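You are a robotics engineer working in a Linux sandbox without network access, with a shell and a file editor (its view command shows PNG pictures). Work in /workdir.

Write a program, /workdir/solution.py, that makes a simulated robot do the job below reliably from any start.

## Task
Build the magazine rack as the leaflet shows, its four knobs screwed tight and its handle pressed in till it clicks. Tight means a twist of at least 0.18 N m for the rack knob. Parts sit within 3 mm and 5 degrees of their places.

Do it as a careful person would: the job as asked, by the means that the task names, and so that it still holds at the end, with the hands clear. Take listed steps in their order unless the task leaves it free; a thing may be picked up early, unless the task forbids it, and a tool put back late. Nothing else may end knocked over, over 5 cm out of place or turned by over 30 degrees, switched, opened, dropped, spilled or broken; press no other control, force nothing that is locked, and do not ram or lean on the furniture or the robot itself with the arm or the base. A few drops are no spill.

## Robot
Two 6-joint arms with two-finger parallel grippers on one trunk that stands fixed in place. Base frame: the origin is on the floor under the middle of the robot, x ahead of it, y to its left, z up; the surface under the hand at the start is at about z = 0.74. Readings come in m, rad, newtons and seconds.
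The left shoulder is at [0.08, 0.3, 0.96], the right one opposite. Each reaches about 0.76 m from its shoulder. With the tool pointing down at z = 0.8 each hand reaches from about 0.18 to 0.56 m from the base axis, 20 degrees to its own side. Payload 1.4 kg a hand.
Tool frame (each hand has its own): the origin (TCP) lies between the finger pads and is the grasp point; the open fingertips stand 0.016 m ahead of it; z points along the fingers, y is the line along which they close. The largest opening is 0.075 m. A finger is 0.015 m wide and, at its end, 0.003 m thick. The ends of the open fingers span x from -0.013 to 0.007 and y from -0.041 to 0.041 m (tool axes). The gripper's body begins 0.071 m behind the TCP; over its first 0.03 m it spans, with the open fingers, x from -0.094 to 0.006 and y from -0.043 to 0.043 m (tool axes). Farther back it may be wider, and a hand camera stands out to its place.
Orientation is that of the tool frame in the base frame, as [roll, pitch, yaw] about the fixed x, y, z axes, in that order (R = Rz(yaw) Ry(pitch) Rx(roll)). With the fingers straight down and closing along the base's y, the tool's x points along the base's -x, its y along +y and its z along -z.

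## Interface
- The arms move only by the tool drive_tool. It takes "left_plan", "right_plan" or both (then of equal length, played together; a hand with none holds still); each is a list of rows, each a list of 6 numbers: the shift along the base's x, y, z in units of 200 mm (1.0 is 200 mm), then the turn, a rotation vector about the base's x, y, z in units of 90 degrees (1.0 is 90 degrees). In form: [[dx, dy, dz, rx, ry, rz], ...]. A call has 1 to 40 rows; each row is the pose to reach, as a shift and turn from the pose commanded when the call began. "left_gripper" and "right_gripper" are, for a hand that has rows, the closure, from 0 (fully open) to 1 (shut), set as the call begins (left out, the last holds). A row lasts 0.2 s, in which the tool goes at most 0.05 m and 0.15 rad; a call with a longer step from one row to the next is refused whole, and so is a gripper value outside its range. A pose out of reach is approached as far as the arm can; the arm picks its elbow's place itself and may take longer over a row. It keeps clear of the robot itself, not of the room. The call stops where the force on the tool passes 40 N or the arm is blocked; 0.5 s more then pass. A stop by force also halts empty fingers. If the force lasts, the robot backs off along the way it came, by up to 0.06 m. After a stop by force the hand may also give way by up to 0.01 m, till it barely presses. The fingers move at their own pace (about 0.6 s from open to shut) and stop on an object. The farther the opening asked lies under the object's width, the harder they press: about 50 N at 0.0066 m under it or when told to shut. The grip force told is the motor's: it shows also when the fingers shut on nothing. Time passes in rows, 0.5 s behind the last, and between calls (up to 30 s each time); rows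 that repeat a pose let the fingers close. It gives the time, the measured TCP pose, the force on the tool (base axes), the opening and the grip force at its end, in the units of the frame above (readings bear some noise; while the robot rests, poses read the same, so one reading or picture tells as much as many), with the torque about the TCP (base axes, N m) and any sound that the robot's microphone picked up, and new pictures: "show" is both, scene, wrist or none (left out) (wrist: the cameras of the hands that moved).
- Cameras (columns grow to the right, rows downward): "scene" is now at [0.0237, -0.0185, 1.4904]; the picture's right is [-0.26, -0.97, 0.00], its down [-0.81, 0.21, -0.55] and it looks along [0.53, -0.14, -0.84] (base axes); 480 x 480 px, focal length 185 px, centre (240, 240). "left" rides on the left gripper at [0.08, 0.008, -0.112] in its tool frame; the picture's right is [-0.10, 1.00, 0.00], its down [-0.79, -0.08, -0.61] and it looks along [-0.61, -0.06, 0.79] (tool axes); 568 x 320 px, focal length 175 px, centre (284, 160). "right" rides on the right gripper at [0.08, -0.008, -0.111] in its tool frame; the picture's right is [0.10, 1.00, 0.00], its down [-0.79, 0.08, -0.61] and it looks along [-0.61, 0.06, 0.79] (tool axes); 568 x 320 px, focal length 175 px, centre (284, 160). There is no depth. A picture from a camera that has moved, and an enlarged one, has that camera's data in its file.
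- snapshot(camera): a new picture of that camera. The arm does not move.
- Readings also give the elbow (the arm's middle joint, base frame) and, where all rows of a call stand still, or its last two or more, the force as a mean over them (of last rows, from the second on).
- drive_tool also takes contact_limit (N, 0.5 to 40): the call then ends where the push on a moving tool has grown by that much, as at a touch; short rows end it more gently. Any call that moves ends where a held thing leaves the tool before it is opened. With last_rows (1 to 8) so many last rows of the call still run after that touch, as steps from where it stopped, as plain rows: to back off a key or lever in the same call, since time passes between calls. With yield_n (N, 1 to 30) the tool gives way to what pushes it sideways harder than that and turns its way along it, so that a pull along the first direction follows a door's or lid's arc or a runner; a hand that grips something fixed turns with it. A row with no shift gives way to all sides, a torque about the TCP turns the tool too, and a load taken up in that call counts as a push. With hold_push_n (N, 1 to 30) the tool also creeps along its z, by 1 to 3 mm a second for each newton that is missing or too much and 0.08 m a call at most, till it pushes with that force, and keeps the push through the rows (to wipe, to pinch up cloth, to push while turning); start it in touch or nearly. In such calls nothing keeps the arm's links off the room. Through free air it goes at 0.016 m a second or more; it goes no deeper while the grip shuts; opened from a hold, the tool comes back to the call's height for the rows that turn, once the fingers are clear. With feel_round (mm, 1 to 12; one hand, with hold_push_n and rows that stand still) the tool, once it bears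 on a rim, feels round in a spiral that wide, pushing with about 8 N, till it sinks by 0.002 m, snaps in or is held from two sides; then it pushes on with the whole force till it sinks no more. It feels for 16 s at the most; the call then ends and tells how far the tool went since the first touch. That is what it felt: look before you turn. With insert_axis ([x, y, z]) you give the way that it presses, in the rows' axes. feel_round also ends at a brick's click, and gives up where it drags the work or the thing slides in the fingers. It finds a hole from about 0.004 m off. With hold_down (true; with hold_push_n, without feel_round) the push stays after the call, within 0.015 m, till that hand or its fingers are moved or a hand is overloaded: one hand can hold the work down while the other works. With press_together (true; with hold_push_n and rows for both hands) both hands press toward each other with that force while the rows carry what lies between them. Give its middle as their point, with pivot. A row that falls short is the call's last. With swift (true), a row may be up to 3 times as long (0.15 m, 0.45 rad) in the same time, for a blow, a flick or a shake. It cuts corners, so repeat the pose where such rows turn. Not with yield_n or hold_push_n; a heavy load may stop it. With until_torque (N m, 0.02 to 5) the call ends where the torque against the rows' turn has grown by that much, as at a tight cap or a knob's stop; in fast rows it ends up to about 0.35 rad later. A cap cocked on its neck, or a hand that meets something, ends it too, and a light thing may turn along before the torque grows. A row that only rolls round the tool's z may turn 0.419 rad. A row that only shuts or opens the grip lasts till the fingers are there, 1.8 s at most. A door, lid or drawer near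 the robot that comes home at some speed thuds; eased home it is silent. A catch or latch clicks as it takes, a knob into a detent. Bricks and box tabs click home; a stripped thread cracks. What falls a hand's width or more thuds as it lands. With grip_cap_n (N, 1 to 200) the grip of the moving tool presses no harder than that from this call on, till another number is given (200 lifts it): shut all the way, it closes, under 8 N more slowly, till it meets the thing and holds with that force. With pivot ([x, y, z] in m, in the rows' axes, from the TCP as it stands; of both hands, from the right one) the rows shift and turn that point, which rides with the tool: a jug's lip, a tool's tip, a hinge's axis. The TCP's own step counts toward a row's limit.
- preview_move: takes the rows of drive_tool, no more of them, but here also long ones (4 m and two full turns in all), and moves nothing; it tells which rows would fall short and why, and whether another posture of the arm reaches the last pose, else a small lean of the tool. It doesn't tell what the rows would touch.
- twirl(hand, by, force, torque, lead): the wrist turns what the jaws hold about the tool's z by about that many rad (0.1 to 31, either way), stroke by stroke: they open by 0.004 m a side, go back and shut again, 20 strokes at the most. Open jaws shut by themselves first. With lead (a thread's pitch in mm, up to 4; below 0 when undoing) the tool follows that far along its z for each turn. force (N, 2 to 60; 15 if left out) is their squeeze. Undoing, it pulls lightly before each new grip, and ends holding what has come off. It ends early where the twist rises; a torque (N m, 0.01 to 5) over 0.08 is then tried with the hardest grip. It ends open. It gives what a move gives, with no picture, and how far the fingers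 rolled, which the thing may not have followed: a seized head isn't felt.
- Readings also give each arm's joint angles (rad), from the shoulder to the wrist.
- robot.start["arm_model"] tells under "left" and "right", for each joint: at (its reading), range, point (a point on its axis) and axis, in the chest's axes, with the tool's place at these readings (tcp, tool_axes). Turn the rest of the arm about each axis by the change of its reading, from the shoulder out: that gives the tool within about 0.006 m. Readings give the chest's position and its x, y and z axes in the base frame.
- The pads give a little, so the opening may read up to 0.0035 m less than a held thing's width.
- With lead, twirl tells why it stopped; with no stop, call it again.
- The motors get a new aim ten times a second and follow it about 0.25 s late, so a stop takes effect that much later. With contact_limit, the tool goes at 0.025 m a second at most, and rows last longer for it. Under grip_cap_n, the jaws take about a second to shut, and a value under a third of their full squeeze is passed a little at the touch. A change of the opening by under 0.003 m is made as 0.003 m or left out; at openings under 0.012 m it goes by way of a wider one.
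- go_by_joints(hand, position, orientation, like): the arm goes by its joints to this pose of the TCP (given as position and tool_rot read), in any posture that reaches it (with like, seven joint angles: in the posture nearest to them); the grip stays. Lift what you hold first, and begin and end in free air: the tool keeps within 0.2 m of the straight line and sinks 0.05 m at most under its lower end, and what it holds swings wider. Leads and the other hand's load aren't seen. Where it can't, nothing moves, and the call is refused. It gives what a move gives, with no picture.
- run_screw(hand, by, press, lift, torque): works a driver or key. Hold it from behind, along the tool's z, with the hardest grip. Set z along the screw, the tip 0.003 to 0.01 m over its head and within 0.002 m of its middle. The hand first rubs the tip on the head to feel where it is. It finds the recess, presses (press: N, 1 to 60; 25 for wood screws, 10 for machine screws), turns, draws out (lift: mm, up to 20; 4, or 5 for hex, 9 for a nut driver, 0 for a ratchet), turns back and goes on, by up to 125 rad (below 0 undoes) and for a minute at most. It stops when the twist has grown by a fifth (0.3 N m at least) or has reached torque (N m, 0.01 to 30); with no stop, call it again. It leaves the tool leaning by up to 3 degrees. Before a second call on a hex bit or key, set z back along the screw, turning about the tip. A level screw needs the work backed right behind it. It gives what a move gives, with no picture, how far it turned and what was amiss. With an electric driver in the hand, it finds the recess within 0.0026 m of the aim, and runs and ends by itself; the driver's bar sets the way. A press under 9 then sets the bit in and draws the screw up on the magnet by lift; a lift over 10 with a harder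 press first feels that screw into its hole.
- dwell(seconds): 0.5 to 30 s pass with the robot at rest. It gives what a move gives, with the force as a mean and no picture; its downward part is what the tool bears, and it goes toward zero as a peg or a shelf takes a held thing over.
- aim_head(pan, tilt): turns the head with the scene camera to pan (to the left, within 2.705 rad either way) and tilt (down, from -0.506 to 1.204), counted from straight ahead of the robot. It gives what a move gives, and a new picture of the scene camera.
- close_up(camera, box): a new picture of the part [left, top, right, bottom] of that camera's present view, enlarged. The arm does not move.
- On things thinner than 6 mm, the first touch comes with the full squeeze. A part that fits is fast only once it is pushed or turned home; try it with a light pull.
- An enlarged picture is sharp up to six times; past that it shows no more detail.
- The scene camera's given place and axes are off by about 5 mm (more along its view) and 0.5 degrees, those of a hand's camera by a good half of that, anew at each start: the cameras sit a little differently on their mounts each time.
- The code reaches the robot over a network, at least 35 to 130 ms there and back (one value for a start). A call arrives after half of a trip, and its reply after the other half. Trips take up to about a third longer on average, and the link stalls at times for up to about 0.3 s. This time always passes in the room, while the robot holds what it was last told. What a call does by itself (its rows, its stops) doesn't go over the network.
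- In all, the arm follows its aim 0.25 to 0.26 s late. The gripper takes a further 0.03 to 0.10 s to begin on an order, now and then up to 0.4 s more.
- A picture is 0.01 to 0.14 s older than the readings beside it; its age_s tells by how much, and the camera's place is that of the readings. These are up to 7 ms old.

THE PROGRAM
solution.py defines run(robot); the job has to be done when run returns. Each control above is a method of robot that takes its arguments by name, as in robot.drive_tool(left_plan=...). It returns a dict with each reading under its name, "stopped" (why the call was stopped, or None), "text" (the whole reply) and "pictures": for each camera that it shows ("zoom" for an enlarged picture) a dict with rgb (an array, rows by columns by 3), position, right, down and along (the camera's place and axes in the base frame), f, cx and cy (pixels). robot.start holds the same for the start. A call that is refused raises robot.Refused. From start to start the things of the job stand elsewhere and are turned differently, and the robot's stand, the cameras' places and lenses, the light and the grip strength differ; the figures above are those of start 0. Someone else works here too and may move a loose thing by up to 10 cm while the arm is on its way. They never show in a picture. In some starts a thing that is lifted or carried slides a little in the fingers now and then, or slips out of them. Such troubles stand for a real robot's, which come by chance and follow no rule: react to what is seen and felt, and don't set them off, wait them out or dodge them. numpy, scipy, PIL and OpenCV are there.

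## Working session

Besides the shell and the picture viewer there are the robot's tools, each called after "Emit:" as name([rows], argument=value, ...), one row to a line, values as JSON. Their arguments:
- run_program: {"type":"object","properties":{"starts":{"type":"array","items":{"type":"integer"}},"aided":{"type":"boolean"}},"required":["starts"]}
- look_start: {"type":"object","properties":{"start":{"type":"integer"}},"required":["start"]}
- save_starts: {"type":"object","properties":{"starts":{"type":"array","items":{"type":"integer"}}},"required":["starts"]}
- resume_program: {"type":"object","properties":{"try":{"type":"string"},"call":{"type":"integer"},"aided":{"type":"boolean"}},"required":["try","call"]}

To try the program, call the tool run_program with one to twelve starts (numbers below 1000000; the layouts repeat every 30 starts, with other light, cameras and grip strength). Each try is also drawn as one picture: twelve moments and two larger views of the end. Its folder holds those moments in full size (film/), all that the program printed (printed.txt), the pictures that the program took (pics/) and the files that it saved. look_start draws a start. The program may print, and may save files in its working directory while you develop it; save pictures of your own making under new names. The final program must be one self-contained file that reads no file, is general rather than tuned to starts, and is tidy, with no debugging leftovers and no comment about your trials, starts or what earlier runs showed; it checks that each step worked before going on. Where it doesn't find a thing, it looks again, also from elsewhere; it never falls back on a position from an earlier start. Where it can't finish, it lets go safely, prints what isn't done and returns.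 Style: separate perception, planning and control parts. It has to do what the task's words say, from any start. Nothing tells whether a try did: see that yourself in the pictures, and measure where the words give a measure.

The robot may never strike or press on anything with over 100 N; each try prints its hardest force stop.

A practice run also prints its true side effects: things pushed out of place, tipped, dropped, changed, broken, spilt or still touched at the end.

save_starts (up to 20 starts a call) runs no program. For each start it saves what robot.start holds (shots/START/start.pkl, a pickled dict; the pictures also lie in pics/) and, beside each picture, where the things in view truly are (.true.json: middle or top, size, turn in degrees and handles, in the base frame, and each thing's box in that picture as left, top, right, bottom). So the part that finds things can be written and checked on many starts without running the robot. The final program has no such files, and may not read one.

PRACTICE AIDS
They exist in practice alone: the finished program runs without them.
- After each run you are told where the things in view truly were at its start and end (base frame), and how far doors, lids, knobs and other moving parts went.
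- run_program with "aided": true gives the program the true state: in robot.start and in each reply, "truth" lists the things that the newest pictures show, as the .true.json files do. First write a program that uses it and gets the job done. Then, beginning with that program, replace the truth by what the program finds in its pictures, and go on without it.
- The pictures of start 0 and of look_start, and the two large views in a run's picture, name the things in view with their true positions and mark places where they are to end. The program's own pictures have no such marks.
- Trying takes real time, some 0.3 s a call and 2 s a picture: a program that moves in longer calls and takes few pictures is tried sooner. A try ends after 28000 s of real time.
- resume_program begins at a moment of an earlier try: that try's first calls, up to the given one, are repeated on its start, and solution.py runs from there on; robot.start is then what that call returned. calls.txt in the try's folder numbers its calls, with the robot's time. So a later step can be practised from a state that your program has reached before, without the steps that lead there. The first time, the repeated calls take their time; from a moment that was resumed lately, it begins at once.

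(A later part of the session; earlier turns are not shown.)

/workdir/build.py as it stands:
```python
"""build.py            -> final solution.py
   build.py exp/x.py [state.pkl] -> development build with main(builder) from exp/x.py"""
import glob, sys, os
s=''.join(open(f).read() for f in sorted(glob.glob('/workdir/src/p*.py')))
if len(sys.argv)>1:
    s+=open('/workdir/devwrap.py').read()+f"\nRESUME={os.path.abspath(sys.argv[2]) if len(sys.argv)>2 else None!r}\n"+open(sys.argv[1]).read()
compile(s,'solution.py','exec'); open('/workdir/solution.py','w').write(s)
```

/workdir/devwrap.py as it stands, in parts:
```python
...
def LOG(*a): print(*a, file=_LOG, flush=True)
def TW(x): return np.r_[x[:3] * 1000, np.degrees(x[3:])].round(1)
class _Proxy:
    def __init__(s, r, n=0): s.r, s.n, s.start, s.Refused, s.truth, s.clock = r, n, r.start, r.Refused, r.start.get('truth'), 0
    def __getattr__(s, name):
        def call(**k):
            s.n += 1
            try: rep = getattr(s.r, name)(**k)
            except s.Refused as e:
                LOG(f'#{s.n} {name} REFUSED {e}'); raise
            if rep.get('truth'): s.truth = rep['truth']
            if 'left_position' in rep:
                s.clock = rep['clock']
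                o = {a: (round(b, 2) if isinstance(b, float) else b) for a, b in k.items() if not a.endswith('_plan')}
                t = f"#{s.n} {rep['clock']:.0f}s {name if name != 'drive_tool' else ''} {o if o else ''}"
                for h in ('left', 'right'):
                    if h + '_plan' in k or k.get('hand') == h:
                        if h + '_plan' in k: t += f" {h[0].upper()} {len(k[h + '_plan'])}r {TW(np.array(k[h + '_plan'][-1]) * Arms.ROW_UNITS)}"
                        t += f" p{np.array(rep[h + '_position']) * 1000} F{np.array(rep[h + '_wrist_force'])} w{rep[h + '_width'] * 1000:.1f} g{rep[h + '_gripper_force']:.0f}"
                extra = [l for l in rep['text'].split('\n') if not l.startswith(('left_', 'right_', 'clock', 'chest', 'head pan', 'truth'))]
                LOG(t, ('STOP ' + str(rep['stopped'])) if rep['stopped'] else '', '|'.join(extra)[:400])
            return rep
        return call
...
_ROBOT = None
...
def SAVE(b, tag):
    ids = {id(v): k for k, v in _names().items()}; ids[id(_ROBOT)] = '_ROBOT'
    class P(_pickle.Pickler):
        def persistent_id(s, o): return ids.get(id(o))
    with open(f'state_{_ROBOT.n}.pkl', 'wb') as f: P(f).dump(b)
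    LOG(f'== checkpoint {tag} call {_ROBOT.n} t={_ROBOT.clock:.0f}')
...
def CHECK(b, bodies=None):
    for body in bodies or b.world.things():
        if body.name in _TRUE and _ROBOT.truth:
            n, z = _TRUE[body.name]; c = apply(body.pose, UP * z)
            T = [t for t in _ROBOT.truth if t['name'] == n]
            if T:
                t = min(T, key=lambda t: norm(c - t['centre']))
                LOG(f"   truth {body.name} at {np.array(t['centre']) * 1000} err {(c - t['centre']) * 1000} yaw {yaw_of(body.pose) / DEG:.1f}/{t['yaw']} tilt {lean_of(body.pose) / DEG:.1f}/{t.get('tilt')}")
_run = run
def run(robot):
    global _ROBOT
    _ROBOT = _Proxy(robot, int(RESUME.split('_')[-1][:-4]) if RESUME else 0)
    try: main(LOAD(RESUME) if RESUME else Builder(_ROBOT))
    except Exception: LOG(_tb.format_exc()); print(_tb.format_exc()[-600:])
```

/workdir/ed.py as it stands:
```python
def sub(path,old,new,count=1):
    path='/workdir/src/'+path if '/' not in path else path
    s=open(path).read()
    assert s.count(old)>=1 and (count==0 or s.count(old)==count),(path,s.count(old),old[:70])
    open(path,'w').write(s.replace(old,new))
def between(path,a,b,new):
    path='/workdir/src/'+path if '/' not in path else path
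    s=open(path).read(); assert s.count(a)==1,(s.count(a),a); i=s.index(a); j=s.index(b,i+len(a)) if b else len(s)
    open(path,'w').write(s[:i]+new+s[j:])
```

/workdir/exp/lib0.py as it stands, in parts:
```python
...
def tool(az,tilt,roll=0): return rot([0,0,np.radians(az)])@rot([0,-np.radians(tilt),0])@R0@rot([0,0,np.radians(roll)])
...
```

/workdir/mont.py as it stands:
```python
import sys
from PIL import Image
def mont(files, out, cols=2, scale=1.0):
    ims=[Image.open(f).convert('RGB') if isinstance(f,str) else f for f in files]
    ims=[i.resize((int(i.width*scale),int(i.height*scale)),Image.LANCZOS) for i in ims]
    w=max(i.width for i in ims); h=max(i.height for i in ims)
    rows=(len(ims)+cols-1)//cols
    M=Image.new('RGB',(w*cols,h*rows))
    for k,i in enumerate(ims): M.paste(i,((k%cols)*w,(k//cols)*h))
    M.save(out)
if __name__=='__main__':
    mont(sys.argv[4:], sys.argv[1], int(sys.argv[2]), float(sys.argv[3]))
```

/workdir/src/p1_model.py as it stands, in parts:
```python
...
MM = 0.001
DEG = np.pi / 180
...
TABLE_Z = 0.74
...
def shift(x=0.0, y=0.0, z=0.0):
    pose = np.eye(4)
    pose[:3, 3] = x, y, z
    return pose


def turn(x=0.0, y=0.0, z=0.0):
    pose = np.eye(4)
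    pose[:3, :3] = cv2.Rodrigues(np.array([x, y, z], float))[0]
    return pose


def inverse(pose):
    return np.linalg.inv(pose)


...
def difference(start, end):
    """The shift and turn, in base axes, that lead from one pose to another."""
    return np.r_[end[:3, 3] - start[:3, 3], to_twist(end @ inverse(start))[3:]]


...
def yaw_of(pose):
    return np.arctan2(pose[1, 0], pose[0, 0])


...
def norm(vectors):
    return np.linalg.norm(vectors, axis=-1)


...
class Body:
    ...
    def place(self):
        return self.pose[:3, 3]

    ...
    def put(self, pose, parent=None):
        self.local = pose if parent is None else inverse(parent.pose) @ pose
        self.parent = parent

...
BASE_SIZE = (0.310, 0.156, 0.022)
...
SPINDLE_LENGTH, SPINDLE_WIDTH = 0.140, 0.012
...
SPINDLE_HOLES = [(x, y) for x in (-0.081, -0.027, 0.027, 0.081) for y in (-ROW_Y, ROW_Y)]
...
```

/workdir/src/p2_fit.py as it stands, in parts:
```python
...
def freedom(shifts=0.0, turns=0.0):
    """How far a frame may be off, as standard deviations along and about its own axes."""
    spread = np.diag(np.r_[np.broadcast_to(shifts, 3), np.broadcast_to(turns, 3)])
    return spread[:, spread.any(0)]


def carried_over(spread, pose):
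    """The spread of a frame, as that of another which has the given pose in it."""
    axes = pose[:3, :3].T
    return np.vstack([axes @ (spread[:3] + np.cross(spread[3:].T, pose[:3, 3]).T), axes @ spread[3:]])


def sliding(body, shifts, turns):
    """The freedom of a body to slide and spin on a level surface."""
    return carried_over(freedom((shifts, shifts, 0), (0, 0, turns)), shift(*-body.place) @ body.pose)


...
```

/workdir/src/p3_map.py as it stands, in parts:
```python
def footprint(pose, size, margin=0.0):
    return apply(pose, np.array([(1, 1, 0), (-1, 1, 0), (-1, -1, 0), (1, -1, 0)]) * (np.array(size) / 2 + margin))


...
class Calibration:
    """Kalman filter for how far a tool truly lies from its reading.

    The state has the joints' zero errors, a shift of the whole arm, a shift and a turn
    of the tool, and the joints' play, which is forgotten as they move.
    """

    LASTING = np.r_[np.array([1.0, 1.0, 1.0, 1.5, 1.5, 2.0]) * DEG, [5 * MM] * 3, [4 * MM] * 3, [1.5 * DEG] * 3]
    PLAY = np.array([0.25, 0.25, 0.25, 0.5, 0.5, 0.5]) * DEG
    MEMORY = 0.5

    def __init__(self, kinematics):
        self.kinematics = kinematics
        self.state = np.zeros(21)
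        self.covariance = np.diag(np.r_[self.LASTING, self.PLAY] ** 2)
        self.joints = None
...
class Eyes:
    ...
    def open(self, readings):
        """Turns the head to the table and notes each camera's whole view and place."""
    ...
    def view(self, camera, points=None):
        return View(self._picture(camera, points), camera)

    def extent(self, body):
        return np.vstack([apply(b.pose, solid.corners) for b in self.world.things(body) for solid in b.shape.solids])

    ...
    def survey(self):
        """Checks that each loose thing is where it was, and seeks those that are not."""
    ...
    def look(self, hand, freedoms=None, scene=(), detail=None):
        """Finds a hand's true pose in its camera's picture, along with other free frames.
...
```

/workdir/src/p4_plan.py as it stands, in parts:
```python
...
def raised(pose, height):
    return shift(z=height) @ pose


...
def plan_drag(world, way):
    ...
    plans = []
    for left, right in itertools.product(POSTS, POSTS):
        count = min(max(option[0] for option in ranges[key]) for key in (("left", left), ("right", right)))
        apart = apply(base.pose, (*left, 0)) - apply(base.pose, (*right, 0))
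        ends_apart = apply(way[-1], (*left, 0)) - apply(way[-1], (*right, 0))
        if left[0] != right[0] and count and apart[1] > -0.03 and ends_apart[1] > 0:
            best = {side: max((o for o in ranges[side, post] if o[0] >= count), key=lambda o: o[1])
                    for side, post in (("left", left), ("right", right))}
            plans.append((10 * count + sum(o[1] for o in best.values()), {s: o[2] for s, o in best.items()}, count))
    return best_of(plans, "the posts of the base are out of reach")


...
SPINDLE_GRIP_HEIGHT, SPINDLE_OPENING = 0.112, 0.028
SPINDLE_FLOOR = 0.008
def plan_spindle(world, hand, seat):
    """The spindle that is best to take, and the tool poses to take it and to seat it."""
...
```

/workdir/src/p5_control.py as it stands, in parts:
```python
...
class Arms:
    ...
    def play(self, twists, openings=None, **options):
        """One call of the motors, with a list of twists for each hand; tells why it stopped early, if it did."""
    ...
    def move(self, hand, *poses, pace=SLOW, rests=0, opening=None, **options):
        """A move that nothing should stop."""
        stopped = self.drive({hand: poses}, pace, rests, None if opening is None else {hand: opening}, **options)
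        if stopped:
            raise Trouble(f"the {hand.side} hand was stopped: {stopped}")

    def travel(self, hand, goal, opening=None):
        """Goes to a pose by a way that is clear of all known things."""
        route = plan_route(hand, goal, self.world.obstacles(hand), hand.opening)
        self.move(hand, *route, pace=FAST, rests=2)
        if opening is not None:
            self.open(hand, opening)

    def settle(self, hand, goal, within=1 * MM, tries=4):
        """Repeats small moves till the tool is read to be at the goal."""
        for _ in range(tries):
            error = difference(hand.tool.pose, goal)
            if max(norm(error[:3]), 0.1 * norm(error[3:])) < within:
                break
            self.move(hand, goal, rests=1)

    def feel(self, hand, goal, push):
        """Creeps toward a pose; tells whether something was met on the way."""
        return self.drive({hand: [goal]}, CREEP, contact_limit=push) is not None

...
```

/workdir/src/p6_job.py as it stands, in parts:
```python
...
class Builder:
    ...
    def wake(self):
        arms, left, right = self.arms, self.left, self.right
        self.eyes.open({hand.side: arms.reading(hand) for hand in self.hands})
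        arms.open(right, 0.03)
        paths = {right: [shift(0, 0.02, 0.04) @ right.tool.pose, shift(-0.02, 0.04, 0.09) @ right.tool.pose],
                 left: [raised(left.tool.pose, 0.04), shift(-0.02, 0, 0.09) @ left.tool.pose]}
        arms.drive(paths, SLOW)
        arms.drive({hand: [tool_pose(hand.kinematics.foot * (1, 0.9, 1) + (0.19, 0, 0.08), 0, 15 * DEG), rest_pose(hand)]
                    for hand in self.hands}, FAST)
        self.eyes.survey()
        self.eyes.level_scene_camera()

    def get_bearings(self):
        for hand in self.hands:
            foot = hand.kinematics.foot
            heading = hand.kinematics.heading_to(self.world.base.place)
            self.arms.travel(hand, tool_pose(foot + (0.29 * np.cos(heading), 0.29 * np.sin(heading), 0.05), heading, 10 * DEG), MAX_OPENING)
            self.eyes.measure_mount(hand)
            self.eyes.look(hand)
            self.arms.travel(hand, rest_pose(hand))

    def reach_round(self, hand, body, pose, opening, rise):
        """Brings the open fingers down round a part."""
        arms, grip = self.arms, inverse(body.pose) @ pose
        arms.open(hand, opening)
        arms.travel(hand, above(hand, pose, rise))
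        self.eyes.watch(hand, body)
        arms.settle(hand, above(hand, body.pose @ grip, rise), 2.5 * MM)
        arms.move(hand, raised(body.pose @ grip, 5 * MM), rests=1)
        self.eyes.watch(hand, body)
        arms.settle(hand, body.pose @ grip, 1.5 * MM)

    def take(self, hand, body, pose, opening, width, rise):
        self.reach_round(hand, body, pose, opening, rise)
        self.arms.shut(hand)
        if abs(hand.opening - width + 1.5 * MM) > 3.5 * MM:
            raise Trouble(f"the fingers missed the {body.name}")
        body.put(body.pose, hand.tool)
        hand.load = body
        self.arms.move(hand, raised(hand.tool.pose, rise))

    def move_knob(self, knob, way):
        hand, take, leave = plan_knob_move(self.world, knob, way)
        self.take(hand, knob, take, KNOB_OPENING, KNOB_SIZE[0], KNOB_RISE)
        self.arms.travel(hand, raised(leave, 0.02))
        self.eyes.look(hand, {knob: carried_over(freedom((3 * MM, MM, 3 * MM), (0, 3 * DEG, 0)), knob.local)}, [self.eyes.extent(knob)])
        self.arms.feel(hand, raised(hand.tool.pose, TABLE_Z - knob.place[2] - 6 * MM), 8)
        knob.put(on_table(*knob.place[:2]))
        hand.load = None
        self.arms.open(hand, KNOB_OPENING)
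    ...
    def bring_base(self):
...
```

```bash
cd /workdir; cut -c1-260 runs/006_start17/log.txt | head -80
```

```text
#1 1s aim_head {'pan': 0.0, 'tilt': 1.05}  
#2 2s  {'grip_cap_n': 200, 'right_gripper': 0.6} R 1r [0. 0. 0. 0. 0. 0.] p[ 399.4 -298.6  884.5] F[-0.1 -0.7 -0.7] w29.7 g0  right joints allow a turn about the tool's z of: [2.094, -2.094]
#3 4s   L 9r [-20.   0.  90.  -0.   0.   0.] p[302.9 543.6 974.4] F[ 2.   0.4 -1.6] w75.0 g0 R 9r [-20.  40.  90.  -0.   0.  -0.] p[ 379.4 -258.1  973.2] F[ 1.2 -1.  -2.1] w29.7 g0  left joints allow a turn about the tool's z of: [1.396, -2.793]|right joints a
#4 8s   L 16r [-99.5 -38.8  65.6   9.3 -18.5  53.9] p[ 200.3  502.8 1042.6] F[-1.6 -2.1 -3.7] w75.0 g0 R 16r [-176.  -246.7   66.8   -9.8  -18.2  -55. ] p[ 203.7 -505.1 1041.6] F[-0.6  1.5 -3.9] w29.7 g0  left joints allow a turn about the tool's z of: [2.094,
   fits/7 0.1s [(272, 437)] base[-1.8  2.5  0.   0.   0.   0.3](272, 437)
   fits/8 0.1s [(196, 296)] handle stand[-0.5  2.5  0.   0.   0.  -0.9](196, 296)
   fits/9 0.1s [(199, 304)] spindle tray[ 7.4 -2.   0.   0.   0.   0.6](199, 304)
   fits/10 0.1s [(92, 112)] rail[0.9 2.8 0.  0.  0.  0.2](92, 112)
   fits/11 0.0s [(75, 117)] rail[-0.4  1.8  0.   0.   0.  -0.3](75, 117)
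   fits/12 0.0s [(18, 24)] knob[-2.1  0.7  0.   0.   0.   0.1](18, 24)
   fits/13 0.0s [(18, 23)] knob[-1.6  0.9  0.   0.   0.  -0.2](18, 23)
   fits/14 0.0s [(14, 21)] knob[-1.9  0.4  0.   0.   0.  -0. ](14, 21)
   fits/15 0.0s [(14, 21)] knob[-1.5  2.5  0.   0.   0.  -0.1](14, 21)
   fits/20 0.8s [(471, 494), (299, 321), (390, 430), (416, 459), (404, 423)] scene[  5.8  -8.1 -10.2  -0.2  -0.4   0.2](0, 0) base[ 0.4  7.7  0.   0.   0.  -0.2](884, 907) handle stand[ 8.5 -6.5  0.   0.   0.   0.5](310, 348) spindle tray[ 6.3 -4.3  0.   0.   
missing []
   truth base at [535. -26. 823.] err [ 5.1 -7.9  0. ] yaw -85.8/-85.0 tilt 0.0/0
   truth handle at [ 443. -381.  861.] err [ 2.2 -6.2  0.5] yaw -8.3/-8.0 tilt 0.0/0
   truth rail at [ 504. -231.  750.] err [ 3.3 -7.4  0. ] yaw 2.2/3.0 tilt 0.0/0
   truth rail at [ 495. -277.  750.] err [ 2.7 -6.9  0. ] yaw -0.3/0.0 tilt 0.0/0
   truth spindle at [490. 268. 817.] err [ 6.2 -8.   0. ] yaw 66.6/-113.0 tilt 0.0/0
   truth spindle at [435. 291. 817.] err [ 6.1 -7.2  0. ] yaw 66.6/-113.0 tilt 0.0/0
   truth spindle at [509. 312. 817.] err [ 6.2 -8.   0. ] yaw 66.6/-113.0 tilt 0.0/0
   truth spindle at [454. 336. 817.] err [ 6.2 -8.1  0. ] yaw 66.6/-113.0 tilt 0.0/0
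   truth spindle at [528. 356. 817.] err [ 6.3 -7.9  0. ] yaw 66.6/-113.0 tilt 0.0/0
   truth spindle at [472. 380. 817.] err [ 7.2 -8.1  0. ] yaw 66.6/-113.0 tilt 0.0/0
   truth spindle at [546. 400. 817.] err [ 7.3 -7.8  0. ] yaw 66.6/-113.0 tilt 0.0/0
   truth spindle at [491. 424. 817.] err [ 7.2 -8.   0. ] yaw 66.6/-113.0 tilt 0.0/0
   truth knob at [539. 204. 751.] err [ 4.7 -8.3  0. ] yaw -89.9/171.0 tilt 0.0/0
   truth knob at [413. 184. 751.] err [ 4.9 -7.4  0. ] yaw -90.2/21.0 tilt 0.0/0
   truth knob at [380. -99. 751.] err [ 3.9 -6.1  0. ] yaw -90.1/-46.0 tilt 0.0/0
   truth knob at [343. 107. 751.] err [ 4.7 -7.4  0. ] yaw -90.1/-15.0 tilt 0.0/0
#22 25s   L 15r [  97.8 -368.4  -32.6   -2.2   10.7  -88.9] p[ 298.8  136.7 1008.9] F[0.  0.8 0.7] w75.0 g0  left joints allow a turn about the tool's z of: [2.094, -2.094]
   fits/23 0.0s [(84, 88)] left[ 1.   0.4  1.3 -0.  -0.   0.1](0, 0)
   fits/24 0.2s [(417, 441)] left hand[-8.3 -5.7  0.2 -1.  -0.8 -1.3](0, 0)
#25 29s   L 15r [-101.5  368.4   28.8    1.4   -9.7   87.9] p[ 196.8  502.6 1037.8] F[0.8 2.  1.8] w75.0 g0  left joints allow a turn about the tool's z of: [2.094, -2.269]
#26 33s   R 14r [109.8 346.4 -32.1   2.6  10.5  83.8] p[ 314.4 -158.1 1009.7] F[2.6 2.  1.8] w29.7 g0  right joints allow a turn about the tool's z of: [2.094, -2.094]
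#27 34s  {'grip_cap_n': 200, 'right_gripper': 0.0} R 1r [0. 0. 0. 0. 0. 0.] p[ 314.6 -158.9 1009.8] F[1.9 1.8 1.6] w74.5 g0  right joints allow a turn about the tool's z of: [2.094, -2.094]
   fits/28 0.0s [(81, 88)] right[ 0.3  0.2  4.3 -0.4  0.2  0.3](0, 0)
   fits/29 0.1s [(328, 375)] right hand[-2.4 -1.5 -1.7  1.5 -1.8 -0.1](0, 0)
#30 38s   R 14r [-110.4 -343.    28.    -0.7   -8.7  -83.6] p[ 204.1 -502.7 1036.9] F[ 0.4 -1.6 -0.4] w74.5 g0  right joints allow a turn about the tool's z of: [2.094, -2.094]
== checkpoint bearings call 30 t=38
in way 3
#31 43s  {'grip_cap_n': 200, 'left_gripper': 0.44} L 1r [0. 0. 0. 0. 0. 0.] p[ 196.9  502.4 1037.8] F[ 0.7  0.8 -0.6] w42.0 g0  left joints allow a turn about the tool's z of: [2.094, -2.269]
#32 48s   L 17r [ 215.1 -317.5 -227.7   -9.    18.4  -58.8] p[411.7 186.5 812.2] F[-4.2  0.9  1. ] w42.0 g0  left joints allow a turn about the tool's z of: [2.269, -1.92]
   fits/34 0.2s [(175, 193), (394, 429)] left hand[-1.1  0.9 -0.5  0.1 -0.1 -0.4](0, 0) knob[-0.1  0.2  0.   0.   0.   0. ](37, 47)
#35 49s   L 2r [-0.3 -2.4 -2.6  0.7  0.2 -0. ] p[410.6 184.6 809.4] F[-3.4  1.9 -0.2] w42.0 g0  left joints allow a turn about the tool's z of: [2.269, -1.92]
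#36 50s   L 5r [  0.6  -0.4 -44.7  -0.    0.    0.3] p[413.8 183.7 764.8] F[-0.7  0.1  1.1] w42.0 g0  left joints allow a turn about the tool's z of: [2.269, -1.92]
   fits/38 0.2s [(165, 183), (292, 330)] left hand[ 0.  -0.3  0.6 -0.  -0.2 -0.1](0, 0) knob[ 0. -0.  0.  0.  0.  0.](35, 41)
#39 52s   L 2r [-2.3  0.9 -4.4 -0.3  0.2 -0.2] p[411.8 185.3 757.8] F[-3.1  0.7  0.9] w42.0 g0  left joints allow a turn about the tool's z of: [2.269, -1.92]
#40 53s   L 2r [-0.3 -0.7  2.6 -0.2  0.1 -0.3] p[411.3 185.4 758.5] F[ 0.7  0.7 -1.4] w42.0 g0  left joints allow a turn about the tool's z of: [2.269, -1.92]
#41 54s   L 2r [ 0.2 -0.8  1.9 -0.   0.   0. ] p[410.8 184.5 759.7] F[ 0.6  0.1 -2.6] w42.0 g0  left joints allow a turn about the tool's z of: [2.269, -1.92]
#42 55s  {'grip_cap_n': 200, 'left_gripper': 1.0} L 3r [0. 0. 0. 0. 0. 0.] p[410.7 184.6 760.6] F[ 0.5 -0.8  0.9] w26.0 g51  left joints allow a turn about the tool's z of: [2.269, -1.92]
#43 56s   L 5r [-0.1  0.  49.9 -0.   0.  -0. ] p[410.  184.8 811.4] F[ 4.5 -1.4 -2. ] w26.0 g51  left joints allow a turn about the tool's z of: [2.269, -1.92]
#44 58s   L 6r [-61.1  33.1 -31.2  -0.1  -0.1 -12.8] p[347.4 217.3 781.4] F[ 1.6 -0.3  0.5] w26.0 g51  left joints allow a turn about the tool's z of: [2.094, -2.094]
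   fits/46 0.2s [(68, 76), (264, 281)] left hand[-0.6 -0.5 -0.9 -0.  -0.1  0.2](27, 30) knob[ 0.1  2.1 -1.   2.5 -0.2  0. ](27, 30)
#47 61s  {'contact_limit': 8} L 7r [  0.    0.1 -27.   -0.1   0.    0.1] p[348.9 217.7 759.1] F[ 0.6 -0.6  0.6] w26.0 g52 STOP stopped in row 7 (left hand): the force on the tool changed by as much as was asked; the commanded pose now lies on the row's line, a
#48 62s  {'grip_cap_n': 200, 'left_gripper': 0.44} L 1r [0. 0. 0. 0. 0. 0.] p[347.7 217.6 758.9] F[ 2.3 -0.2 -1.3] w42.0 g0  left joints allow a turn about the tool's z of: [2.094, -2.094]
#49 64s   L 5r [ 0.1 -0.  49.8 -0.   0.  -0. ] p[348.7 217.9 809.2] F[ 0.4 -0.5 -3.4] w42.0 g0  left joints allow a turn about the tool's z of: [2.094, -2.094]
   fits/51 0.2s [(67, 80), (307, 336)] left hand[-0.2 -0.1  0.5 -0.  -0.  -0. ](0, 0) knob[-0.7 -0.4  0.   0.   0.   0. ](32, 40)
#52 68s   L 15r [-152.1  286.4  227.8    7.2  -20.2   71.1] p[ 197.9  506.6 1034.7] F[2.8 2.3 2.1] w42.0 g0  left joints allow a turn about the tool's z of: [2.094, -2.269]
#53 70s  {'grip_cap_n': 200, 'right_gripper': 0.44} R 1r [0. 0. 0. 0. 0. 0.] p[ 204.1 -502.7 1037.3] F[-0.5 -0.7  0.2] w41.7 g0  right joints allow a turn about the tool's z of: [2.094, -2.094]
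#54 75s   R 20r [ 176.   397.1 -229.1    4.9   21.2   85.5] p[ 379.8 -108.1  810.7] F[-0.9  0.5  1.7] w41.7 g0  right joints allow a turn about the tool's z of: [2.094, -2.094]
   fits/56 0.3s [(75, 77), (279, 317)] right hand[ 1.1 -3.   2.2  0.1 -0.3  0. ](0, 0) knob[0.3 0.2 0.  0.  0.  0. ](36, 42)
#57 76s   R 2r [ 0.2  5.3 -0.1 -0.2 -0.   0.4] p[ 381.4 -103.   809.1] F[ 0.3 -0.3  2.1] w41.7 g0  right joints allow a turn about the tool's z of: [2.094, -2.094]
#58 78s   R 5r [ -1.2   0.3 -43.4  -0.1   0.1  -0.2] p[ 379.6 -100.3  765.7] F[ 0.2 -0.2  2.2] w41.7 g0  right joints allow a turn about the tool's z of: [2.094, -2.094]
   fits/60 0.2s [(71, 72), (201, 233)] right hand[-0.5 -2.6 -0.1  0.1 -0.1  0.2](0, 0) knob[-0.5 -0.2  0.   0.   0.   0. ](37, 41)
#61 79s   R 2r [-0.9 -0.4 -5.3 -0.  -0.  -0.2] p[ 378.9 -100.6  760.5] F[-2.1 -1.1  1.6] w41.7 g0  right joints allow a turn about the tool's z of: [2.094, -2.094]
#62 81s  {'grip_cap_n': 200, 'right_gripper': 1.0} R 3r [0. 0. 0. 0. 0. 0.] p[ 378.7 -100.3  760.3] F[-2.5 -2.5  2.1] w25.5 g51  right joints allow a turn about the tool's z of: [2.094, -2.094]
#63 82s   R 5r [-0.1 -0.1 49.9  0.   0.  -0. ] p[377.6 -99.5 806.1] F[ 1.   0.  -2.3] w25.5 g51  right joints allow a turn about the tool's z of: [2.094, -2.094]
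#64 92s   R 26r [ -20.4 -357.4  -25.9    0.1    0.   -60.3] p[ 360.8 -460.1  785.6] F[-1.   0.5  0.8] w25.5 g51  right joints allow a turn about the tool's z of: [2.094, -2.094]
   fits/66 0.3s [(149, 187), (183, 196)] right hand[-3.7 -1.3 -2.2 -0.5 -0.3  0.2](32, 36) knob[-1.1  0.5 -2.5  0.6  0.4  0. ](32, 36)
#67 94s  {'contact_limit': 8} R 8r [ -0.2   0.2 -31.3  -0.1  -0.1  -0. ] p[ 358.1 -457.8  760.2] F[-1.9  0.3 -0.1] w25.5 g51 STOP stopped in row 8 (right hand): the force on the tool changed by as much as was asked; the commanded pose now lies on the row's lin
#68 95s  {'grip_cap_n': 200, 'right_gripper': 0.44} R 1r [0. 0. 0. 0. 0. 0.] p[ 358.1 -457.8  760.1] F[-0.9  0.3  1.4] w41.7 g0  right joints allow a turn about the tool's z of: [2.094, -2.094]
#69 96s   R 5r [ 0.2 -0.1 49.8  0.   0.  -0. ] p[ 356.7 -456.9  807.4] F[ 0.4 -0.5 -3.1] w41.7 g0  right joints allow a turn about the tool's z of: [2.094, -2.094]
   fits/71 0.2s [(186, 211), (189, 210)] right hand[-0.3  0.3  0.4 -0.1  0.1 -0. ](0, 0) knob[-0.6  0.6  0.   0.   0.   0. ](36, 47)
#72 100s   R 10r [-151.5  -38.5  228.   -13.5  -14.5  -25.6] p[ 206.2 -500.4 1037.3] F[ 2.3 -1.4  0.7] w41.7 g0  right joints allow a turn about the tool's z of: [2.094, -2.269]
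#73 108s   R 34r [ 139.1  601.3 -229.2   17.2  -20.5 -158. ] p[347.1 104.8 810.1] F[-4.4 -6.4  0. ] w41.7 g0  right joints allow a turn about the tool's z of: [0.524, -0.524]
   fits/75 0.2s [(6, 7), (112, 118)] right hand[-0.6 -1.1  0.8 -0.8  1.9 -0.5](0, 0) knob[ 0.  -0.1  0.   0.   0.   0. ](26, 31)
#76 110s   R 3r [-2.1 -4.4 -0.4  2.7  1.7 -0.8] p[343.4  99.2 805.8] F[ 3.9  7.5 -0.4] w41.7 g0  right joints allow a turn about the tool's z of: [0.698, -0.524]
#77 111s   R 2r [ 1.6  1.2  3.9  0.2 -0.5 -0. ] p[345.  101.5 809.8] F[-0.9  0.  -0.6] w41.7 g0  right joints allow a turn about the tool's z of: [0.698, -0.524]
```

```bash
cd /workdir && grep -m1 STOP runs/006_start17/log.txt | cut -c100-900; ./py - <<'EOF'
from ed import *
sub('./devwrap.py',"'head pan', 'truth'))]","'head pan', 'truth', 'stopped in row')) and 'joints allow' not in l]")
sub('./devwrap.py',"            s.n += 1\n","            s.n += 1; t0 = _time.time()\n")
sub('./devwrap.py',"            if rep.get('truth'):","            kind = name + str(k.get('camera', ''))[:5]; _TIMES.setdefault(kind, []).append(_time.time() - t0)\n            if rep.get('truth'):")
sub('./devwrap.py',"class _Proxy:","_TIMES = {}\nclass _Proxy:")
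sub('./devwrap.py',"('STOP ' + str(rep['stopped']))","('STOP ' + str(rep['stopped'])[11:(22 if 'as much as was asked' in rep['stopped'] else 300)])")
sub('./devwrap.py',"if not a.endswith('_plan')}","if not a.endswith('_plan') and b != 200}")
sub('./devwrap.py',"print(_tb.format_exc()[-600:])","print(_tb.format_exc()[-200:])\n    LOG('real time', {k: (len(v), round(sum(v))) for k, v in _TIMES.items()}, 'cpu', round(_time.process_time()), 'sim', _ROBOT.clock)")
sub('./devwrap.py',"_run = run\n",'''def STEP(*names):
    for name in names:
        def wrapped(self, *a, _f=getattr(Builder, name), _n=name):
            LOG('>>', _n); r = _f(self, *a); SAVE(self, _n); return r
        setattr(Builder, name, wrapped)
_run = run
''')
sub('p4_plan.py',"{s: o[2] for s, o in best.items()}","{world.hands[s]: o[2] for s, o in best.items()}")
sub('p3_map.py',"[5 * MM] * 3, [4","[8 * MM] * 3, [4")
EOF
./py mont.py pics/m1.png 1 0.7 runs/006_start17/fits/38.jpg runs/006_start17/fits/66.jpg
```

```text
6 -0.6  0.6] w26.0 g52 STOP stopped in row 7 (left hand): the force on the tool changed by as much as was asked; the commanded pose now lies on the row's line, as far along as the tool got left joints allow a turn about the tool's z of: [2.094, -2.094]|stopped in row 7 (left hand): the force on the tool changed by as much as was asked; the commanded pose now lies on the row's line, as far along as the tool got
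```

View /workdir/pics/m1.png

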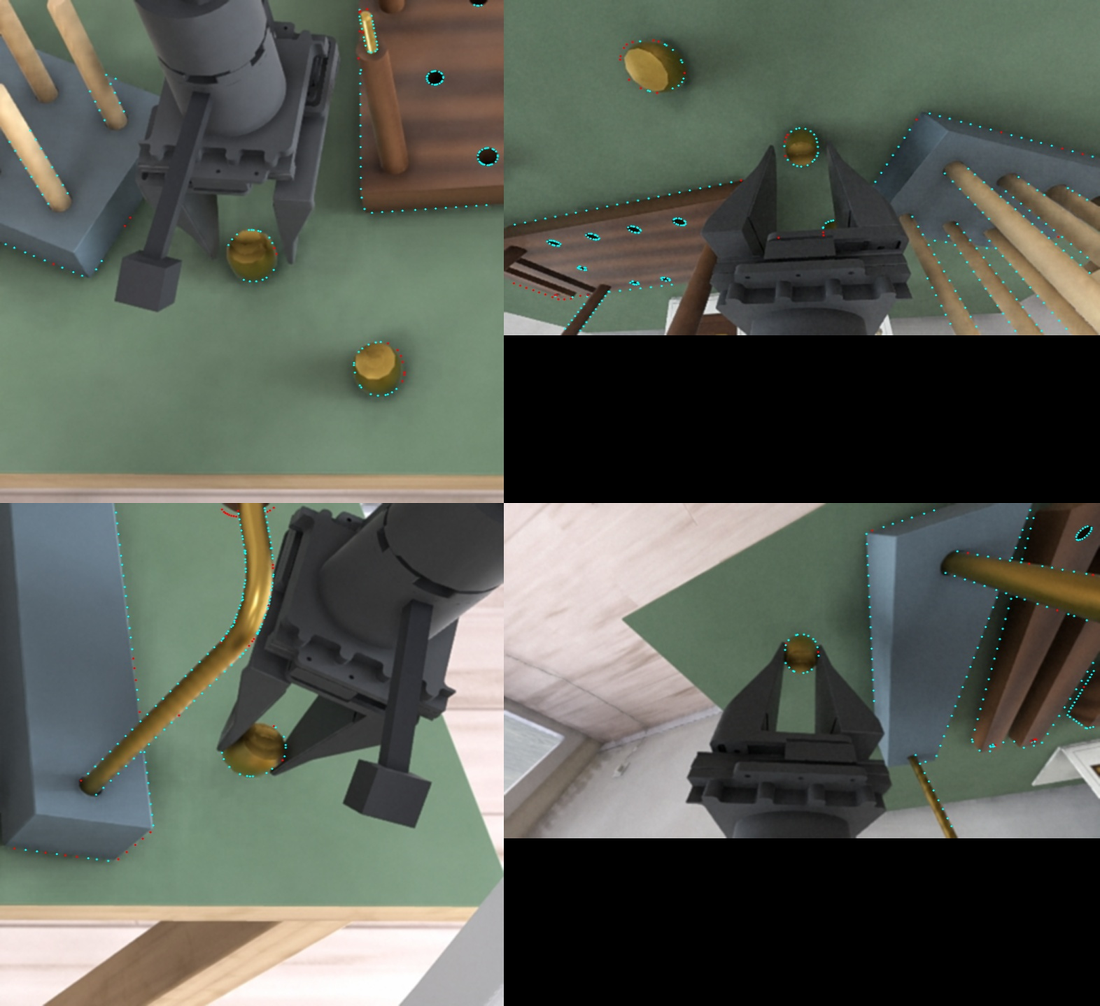

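```bash
cd /workdir && ./py - <<'EOF'
from ed import *
sub('p6_job.py','''        eyes.survey()


def run''','''        eyes.survey()
        if yaw_of(world.base.pose) < 0:
            world.base.put(world.base.pose @ turn(z=np.pi))

    def sight(self, hand, points, looseness=1.0):
        """Measures the held part and the base in the same pictures."""
        load, base = hand.load, self.world.base
        slip = carried_over(looseness * freedom((1.5 * MM, 0.7 * MM, 1.0 * MM), (0.7 * DEG, 2 * DEG, 0.7 * DEG)), load.local)
        return self.eyes.look(hand, {base: sliding(base, 0.7 * MM, 0.2 * DEG), load: slip}, [points], points)

    def set_spindle(self, hole):
        world, arms, hand = self.world, self.arms, self.left
        base = world.base
        spindle, take, leave = plan_spindle(world, hand, hole)
        self.take(hand, spindle, take, SPINDLE_OPENING, SPINDLE_WIDTH, 0.05)
        seat = shift(*hole, SPINDLE_FLOOR) @ turn(z=yaw_of(inverse(base.pose) @ leave @ spindle.local))
        depth = BASE_SIZE[2] - SPINDLE_FLOOR

        def holding(height):
            return raised(base.pose @ seat, height) @ inverse(spindle.local)

        arms.travel(hand, holding(depth + 0.015))
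        for k in range(4):
            points = np.vstack([footprint(base.pose @ seat, (0.08, 0.08, 0)), hand.tool.place])
            self.sight(hand, points)
            LOG('   tip error', TW(difference(raised(base.pose @ seat, depth), spindle.pose))); CHECK(self, [spindle, base])
            error = difference(spindle.pose, raised(base.pose @ seat, depth + 4 * MM))
            if k and norm(error[:2]) < 1.2 * MM:
                break
            arms.settle(hand, holding(depth + 4 * MM), 0.7 * MM, 3)
        arms.feel(hand, raised(hand.tool.pose, -0.026), 10)
        LOG('   tip error', TW(difference(raised(base.pose @ seat, depth), spindle.pose)))
        self.sight(hand, points)
        LOG('   tip error', TW(difference(raised(base.pose @ seat, depth), spindle.pose))); CHECK(self, [spindle, base])
        if spindle.place[2] > TABLE_Z + 0.016:
            arms.play({hand: np.zeros((3, 6))}, hold_push_n=10, feel_round=4, insert_axis=[0, 0, -1])
            LOG('   tip error', TW(difference(raised(base.pose @ seat, depth), spindle.pose)))
        spindle.put(base.pose @ seat, base)
        hand.load = None
        arms.open(hand, SPINDLE_OPENING)
        arms.move(hand, raised(hand.tool.pose, 0.05))
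        self.eyes.look(hand, {spindle: freedom((0.3 * MM, 0.3 * MM, 2 * MM), (DEG, DEG, 0))}, [self.eyes.extent(spindle)])
        CHECK(self, [spindle, base])


def run''')
EOF
cat > exp/m2.py <<'EOF'
STEP('move_knob','bring_base','set_spindle')
def main(b):
    b.bring_base(); b.eyes.view(b.eyes.scene); CHECK(b,[b.world.base])
    for hole in sorted(SPINDLE_HOLES,key=lambda p:(p[1],p[0]))[:3]: b.set_spindle(hole)
EOF
./py build.py exp/m2.py runs/006_start17/state_30.pkl
```

```text
(no output)
```

Emit:
resume_program(try="006_start17", call=30, aided=true)

```text
start 17: the program ran to its end; ended at 279 s after 204 calls; force stops 0; side effects: none; picture: runs/007_start17/film.png
truly, at the start (base frame, m): magazine rack base middle [0.535, -0.026, 0.823], turned -85.0 degrees; spindle middle [0.491, 0.424, 0.817], turned -113.0 degrees; spindle middle [0.472, 0.38, 0.817], turned -113.0 degrees; spindle middle [0.454, 0.336, 0.817], turned -113.0 degrees; spindle middle [0.435, 0.291, 0.817], turned -113.0 degrees; spindle middle [0.546, 0.4, 0.817], turned -113.0 degrees; spindle middle [0.528, 0.356, 0.817], turned -113.0 degrees; spindle middle [0.509, 0.312, 0.817], turned -113.0 degrees; spindle middle [0.49, 0.268, 0.817], turned -113.0 degrees; rack rail middle [0.504, -0.231, 0.75], turned 3.0 degrees; rack rail middle [0.495, -0.277, 0.75], turned 0.0 degrees; rack knob middle [0.539, 0.204, 0.751], turned 171.0 degrees; rack knob middle [0.343, 0.107, 0.751], turned -15.0 degrees; rack knob middle [0.413, 0.184, 0.751], turned 21.0 degrees; rack knob middle [0.38, -0.099, 0.751], turned -46.0 degrees; rack handle middle [0.443, -0.381, 0.861], turned -8.0 degrees
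truly, at the end (base frame, m): magazine rack base middle [0.374, 0.007, 0.823], turned -89.0 degrees; spindle middle [0.454, 0.335, 0.817], turned -113.0 degrees; spindle middle [0.432, -0.019, 0.818], turned -167.0 degrees; spindle middle [0.546, 0.401, 0.817], turned -113.0 degrees; spindle middle [0.528, 0.356, 0.817], turned -113.0 degrees; spindle middle [0.431, 0.034, 0.818], turned -105.0 degrees; spindle middle [0.433, -0.073, 0.818], turned -167.0 degrees; rack rail middle [0.504, -0.231, 0.75], turned 3.0 degrees; rack rail middle [0.495, -0.277, 0.75], turned 0.0 degrees; rack knob middle [0.539, 0.204, 0.751], turned 171.0 degrees; rack knob middle [0.357, -0.535, 0.751], turned 161.0 degrees; rack knob middle [0.351, 0.216, 0.751], turned 7.0 degrees; rack knob middle [0.355, -0.463, 0.751], turned -105.0 degrees; rack handle middle [0.443, -0.381, 0.861], turned -8.0 degrees; spindle holder middle [0.491, 0.346, 0.756], turned -113.0 degrees; handle holder middle [0.443, -0.381, 0.763], turned -8.0 degrees
```

```bash
cd /workdir; awk '/checkpoint move_knob/{n++} n>=3' runs/007_start17/log.txt | cut -c1-250 | grep -v "truth base" | awk '/checkpoint set_sp/{n++} n<1 || /tip error|real time|STOP|checkp/'
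```

```text
== checkpoint move_knob call 90 t=138
#91 144s   L 18r [ 268.2 -398.3 -110.6   -1.8    5.2  -81.2] p[467.5 103.8 928.6] F[-2.9  1.4  1.1] w42.0 g0  
   fits/93 0.3s [(409, 425), (431, 455)] left hand[0.4 0.8 0.7 0.1 0.2 0.1](0, 0) base[-0.  0.  0.  0.  0. -0.](535, 559)
#94 146s   L 7r [  0.9   1.5 -66.3   0.2  -0.2   0.4] p[468.5 105.7 862.2] F[-1.2  0.3  1.7] w42.0 g0  
   fits/96 0.3s [(383, 397), (386, 421)] left hand[ 0.1 -1.2  0.1  0.1  0.   0.2](0, 0) base[ 0.  0.  0.  0.  0. -0.](505, 526)
#97 148s   L 2r [ 0.4  0.8 -5.  -0.  -0.2  0.2] p[467.7 107.  854.5] F[ 3.5 -2.3  0.1] w42.0 g0  
#98 149s   L 2r [ 1.2 -0.5  2.7  0.1  0.  -0. ] p[470.8 105.8 858. ] F[-3.5  0.7  0.7] w42.0 g0  
#99 150s   L 2r [-1.9  0.7 -0.8  0.2  0.3  0. ] p[469.3 107.  857.2] F[ 1.2 -1.8  0.5] w42.0 g0  
#100 154s   R 18r [ 283.5  326.1 -110.6    2.2    5.3   71.3] p[ 486.5 -171.8  931.6] F[-1.1  0.2  1.4] w41.7 g0  
   fits/102 0.2s [(344, 356), (354, 388)] right hand[ 0.3 -0.8  0.1  0.2 -0.  -0. ](0, 0) base[-0. -0.  0.  0.  0.  0.](534, 559)
#103 156s   R 2r [ 2.5  3.4 -5.6  0.6 -0.2  0.1] p[ 489.8 -168.3  925.3] F[ 0.9 -0.2  1.1] w41.7 g0  
#104 158s   R 7r [ -0.6  -0.  -64.3   0.2   0.2  -0.1] p[ 489.3 -168.8  858.7] F[-0.1  1.5  1.5] w41.7 g0  
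   fits/106 0.3s [(298, 307), (309, 370)] right hand[-0.6 -0.9  0.8  0.2 -0.1 -0. ](0, 0) base[-0.  0.  0.  0.  0. -0.](488, 516)
#107 159s   R 2r [-0.9  0.9 -2.   0.  -0.   0.1] p[ 487.9 -168.2  856.3] F[-0.8 -0.2  0.7] w41.7 g0  
#108 161s  {'grip_cap_n': 30, 'left_gripper': 1.0} L 3r [0. 0. 0. 0. 0. 0.] p[467.9 107.1 856.3] F[ 0.6 -0.1  0.2] w15.7 g30  
#109 163s  {'grip_cap_n': 30, 'right_gripper': 1.0} R 3r [0. 0. 0. 0. 0. 0.] p[ 488.  -167.9  855.9] F[-3.7 -1.4  0. ] w15.7 g30  
#110 167s   L 17r [-157.7   37.3    0.1   -0.1   -0.3   -4.1] p[313.6 142.5 856.5] F[ 5.6 -4.6 -2.1] w15.7 g30 R 17r [-178.2   33.7   -0.3   -1.    -0.    -4.2] p[ 316.9 -131.4  856.1] F[ 6.2 -0.8  1.7] w15.7 g30  
#111 169s  {'left_gripper': 0.47} L 1r [0. 0. 0. 0. 0. 0.] p[313.5 142.3 856.2] F[-0.8 -1.2 -0.7] w39.5 g0  
#112 170s  {'right_gripper': 0.47} R 1r [0. 0. 0. 0. 0. 0.] p[ 313.  -132.7  856.1] F[ 1.  -0.2 -0.1] w39.5 g0  
#113 172s   L 6r [-0.1  0.  69.9 -0.   0.  -0. ] p[310.9 145.  924.8] F[-0.2  1.3 -2.5] w39.5 g0 R 6r [-0.3 -0.2 69.9  0.  -0.   0. ] p[ 311.1 -134.6  924. ] F[-0.3 -0.5 -2.3] w39.5 g0  
#114 176s   L 15r [-114.2  360.5  112.8    0.7   -5.3   85.3] p[ 196.3  507.5 1041.3] F[-0.1  2.   0.3] w39.5 g0  
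#115 180s   R 16r [-105.1 -358.3  111.9   -1.    -5.3  -67.4] p[ 205.7 -491.7 1037.6] F[ 2.3 -1.3  0.5] w39.5 g0  
   fits/117 0.3s [(350, 376), (446, 474)] base[0.2 6.9 0.  0.  0.  0.6](265, 274) handle stand[-0.3  0.3  0.   0.   0.  -0. ](192, 207) spindle tray[-0.4 -0.2  0.   0.   0.   0. ](170, 188) rail[ 0.3 -0.2  0.   0.   0.  -0. ](44, 44)
== checkpoint bring_base call 117 t=180
>> set_spindle
#119 181s  {'left_gripper': 0.63} L 1r [0. 0. 0. 0. 0. 0.] p[ 196.6  507.1 1041.4] F[0.4 2.7 1.8] w27.7 g0  
#120 186s   L 15r [ 293.8 -238.7 -134.3    2.1   -4.6  -60.4] p[489.4 268.3 910.3] F[-0.4  0.   1.5] w27.7 g0  
   fits/122 0.2s [(181, 229), (330, 364)] left hand[ 2.4 -1.9 -2.5  0.5 -0.2  0.8](0, 0) spindle tray[-0.1  0.1  0.   0.   0.  -0.3](322, 369)
#123 187s   L 2r [ 3.7  1.1 -4.8  0.5  0.1  0.7] p[491.8 269.5 904.7] F[-1.5 -0.3  1.2] w27.7 g0  
#124 188s   L 5r [  1.1  -0.1 -44.3  -0.   -0.1   0.1] p[494.4 269.8 857.8] F[-1.3 -0.9  1.7] w27.7 g0  
   fits/126 0.2s [(167, 206), (308, 341)] left hand[ 0.2 -1.4  0.   0.3 -0.1  0.4](0, 0) spindle tray[-0.4  0.3  0.   0.   0.  -0.3](326, 368)
#127 190s   L 2r [-2.2 -0.2 -1.7  0.1 -0.  -0.2] p[491.8 268.7 854.3] F[2.  0.1 1.2] w27.7 g0  
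#128 191s   L 2r [ 0.4  0.9  1.8  0.1 -0.3 -0.1] p[491.6 269.1 854.7] F[ 4.3 -0.4  0.2] w27.7 g0  
#129 192s   L 2r [ 0.6  0.5  1.4 -0.1 -0.2 -0.2] p[492.2 269.6 855.7] F[ 1.2 -0.3 -1.2] w27.7 g0  
#130 193s  {'left_gripper': 1.0} L 3r [0. 0. 0. 0. 0. 0.] p[492.4 270.  855.9] F[ 2.7 -0.7  0.5] w10.4 g51  
#131 194s   L 5r [ 0.1 -0.  50.  -0.   0.  -0. ] p[494.1 269.7 905. ] F[-0.9  0.1 -2.7] w10.4 g51  
#132 198s   L 13r [ -64.9 -339.3  -19.3   -0.     0.4  -55.3] p[429.3 -65.3 890.8] F[-5.9  4.2 -1.1] w10.4 g51  
   fits/135 0.5s [(69, 315), (282, 301), (234, 258)] left hand[ 4.8 -4.5  2.2 -0.4  0.5 -0.6](64, 75) base[-0.9 -2.2  0.   0.   0.   1. ](322, 572) spindle[ 0.3  0.8  0.6 -0.3 -0.1 -0.1](64, 75)
   tip error [-7.5  8.5 16.1  0.2 -0.3  0.6]
   truth spindle at [425. -66. 850.] err [ 0.8 -6.6 -1.9] yaw 12.3/-168.0 tilt 0.4/1
#136 200s   L 3r [  7.9  -8.  -11.9  -0.4   0.3  -0.5] p[436.6 -73.5 878.1] F[-5.3  5.2 -0.6] w10.4 g51  
#137 201s   L 2r [ 0.6  0.2  0.8 -0.3  0.2 -0.3] p[438.6 -75.9 878.9] F[-7.4  5.8 -1.4] w10.4 g52  
#138 202s   L 2r [-1.4  2.6 -0.   0.2  0.1  0.5] p[437.3 -72.5 876.1] F[ 5.3 -6.2  0. ] w10.4 g52  
   fits/141 0.3s [(292, 308), (260, 274), (231, 260)] left hand[-0.6  2.1  2.9  0.1  0.1  0.4](66, 73) base[ 0.5 -4.9  0.   0.   0.  -0.5](512, 538) spindle[-0.  -0.3  0.3  0.3  0.1 -0.1](66, 73)
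   tip error [-1.4  0.6  0.   0.4  0.5 -0.4]
   truth spindle at [432. -74. 834.] err [ 5.  -6.6 -2. ] yaw 10.9/-169.0 tilt 0.7/1
#142 204s   L 2r [ 0.4  0.7  3.8 -0.5 -0.4  0.5] p[436.6 -71.6 879.7] F[ 5.5 -5.4  0.4] w10.4 g51  
#143 205s   L 2r [ 1.1 -0.2  0.2  0.  -0.   0.1] p[439.  -73.4 882.7] F[-3.5  2.9 -1.3] w10.4 g51  
#144 206s   L 2r [-1.3  1.6 -2.8  0.4  0.4 -0.1] p[436.4 -71.4 878.5] F[ 2.8 -2.5  0.4] w10.4 g52  
   fits/147 0.5s [(285, 306), (266, 274), (244, 263)] left hand[ 0.2  1.   0.8  0.1  0.1 -0. ](66, 72) base[-0.  -0.1  0.   0.   0.  -0. ](510, 537) spindle[-0.   0.2 -0.1  0.1  0.  -0.1](66, 72)
   tip error [-1.4  1.6  3.   0.   0.4 -0.1]
   truth spindle at [432. -72. 837.] err [ 4.9 -7.2 -2. ] yaw 11.2/-168.0 tilt 0.4/0
#148 207s   L 2r [ 0.4 -0.8  1.3 -0.1 -0.4  0.1] p[435.8 -72.2 879. ] F[ 0.1  0.2 -1. ] w10.4 g51  
#149 208s   L 2r [ 1.   0.   0.8 -0.3 -0.2 -0.1] p[437.7 -72.4 880.3] F[-4.4  3.5 -2.5] w10.4 g52  
#150 209s   L 2r [-0.9  0.2 -0.5 -0.  -0.1 -0.2] p[435.1 -71.9 878.5] F[ 0.8 -0.2 -1.5] w10.4 g51  
   fits/153 0.5s [(286, 309), (272, 275), (248, 262)] left hand[ 0.8  1.2  0.8  0.   0.1 -0.1](70, 75) base[-0. -0.  0.  0.  0. -0.](511, 535) spindle[-0.   0.1  0.2  0.1 -0.  -0.1](70, 75)
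   tip error [-1.1  2.1  2.8 -0.   0.2  0.1]
   truth spindle at [432. -72. 837.] err [ 5.  -6.6 -2.2] yaw 11.3/-168.0 tilt 0.2/0
#154 211s   L 2r [ 1.  -1.1  1.3 -0.2 -0.1  0. ] p[438.2 -74.5 883.8] F[-5.2  3.3  0.4] w10.4 g51  
#155 212s   L 2r [-2.1  1.5 -4.   0.5  0.4  0. ] p[436.7 -72.8 880.1] F[-4.3  4.5 -0.3] w10.4 g51  
#156 213s   L 2r [-0.6 -0.2 -0.3  0.1 -0.   0. ] p[436.2 -73.  879.4] F[0.1 0.9 0.4] w10.4 g51  
#157 215s  {'contact_limit': 10} L 7r [  0.2  -0.2 -26.   -0.    0.   -0. ] p[435.5 -73.4 860.2] F[-6.   5.4 -0.6] w10.4 g51 STOP row 7 (left 
   tip error [ -0.9  -0.4 -15.6  -0.1   0.1  -0.1]
   fits/160 0.5s [(257, 275), (255, 259), (245, 263)] left hand[-0.   1.2  0.4 -0.  -0.  -0.1](53, 57) base[-0.  0.  0.  0.  0.  0.](492, 515) spindle[-0.2  0.4 -0.   0.2  0.1 -0. ](53, 57)
   tip error [ -0.4   0.3 -14.6  -0.2   0.2  -0. ]
   truth spindle at [433. -73. 819.] err [ 4.8 -7.2 -1.6] yaw 11.2/-167.0 tilt 0.3/0
#161 217s  {'left_gripper': 0.63} L 1r [0. 0. 0. 0. 0. 0.] p[435.8 -73.3 860.7] F[-0.2 -0.7 -0.3] w27.4 g0  
#162 218s   L 5r [-0.3  0.3 50.  -0.   0.  -0. ] p[437.2 -73.8 907.4] F[-2.6  2.6 -2. ] w27.4 g0  
   fits/164 0.2s [(262, 285), (207, 232)] left hand[1.3 0.4 2.1 0.1 0.2 0. ](0, 0) spindle[ 0.   0.1  0.8 -0.1  0.1  0. ](38, 46)
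   truth spindle at [433. -73. 818.] err [ 4.9 -7.5  0.8] yaw 11.2/-167.0 tilt 0.2/0
== checkpoint set_spindle call 164 t=218
   tip error [-0.3  2.1 14.5  1.   0.4  0.1]
   tip error [-0.9 -0.4  3.  -0.1  0.2  0. ]
#184 241s  {'contact_limit': 10} L 7r [  0.3   0.7 -25.5  -0.1   0.    0.1] p[435.1 -17.  860.9] F[-0.4 -0.1  2.8] w10.6 g51 STOP row 7 (left 
   tip error [ -0.4   0.2 -17.1  -0.4  -0.1  -0.1]
   tip error [  0.1   0.1 -15.9  -0.8  -0.2  -0. ]
== checkpoint set_spindle call 191 t=244
   tip error [ 1.2  1.5 18.1 -0.1 -0.3 -0.6]
   tip error [ 0.3  1.9  2.8  0.2 -0.   0.3]
   tip error [-1.3  0.7  2.9  0.2  0.1  0.1]
   tip error [ 1.1 -2.6  5.9 -0.5 -0.4 -0.1]
#227 276s  {'contact_limit': 10} L 7r [  0.2  -0.1 -26.   -0.   -0.   -0. ] p[432.4  36.4 858.8] F[-2.6  1.3  1.1] w10.6 g51 STOP row 7 (left 
   tip error [  0.4   1.3 -15.9   0.1  -0.    0. ]
   tip error [ -1.1   0.  -15.2   0.1   0.3  -0.1]
== checkpoint set_spindle call 234 t=279
real time {'drive_tool': (112, 295), 'close_upscene': (40, 43), 'snapshotleft': (28, 23), 'snapshotright': (10, 10), 'snapshotscene': (1, 1), 'close_upleft': (13, 11)} cpu 42 sim 278.7
```

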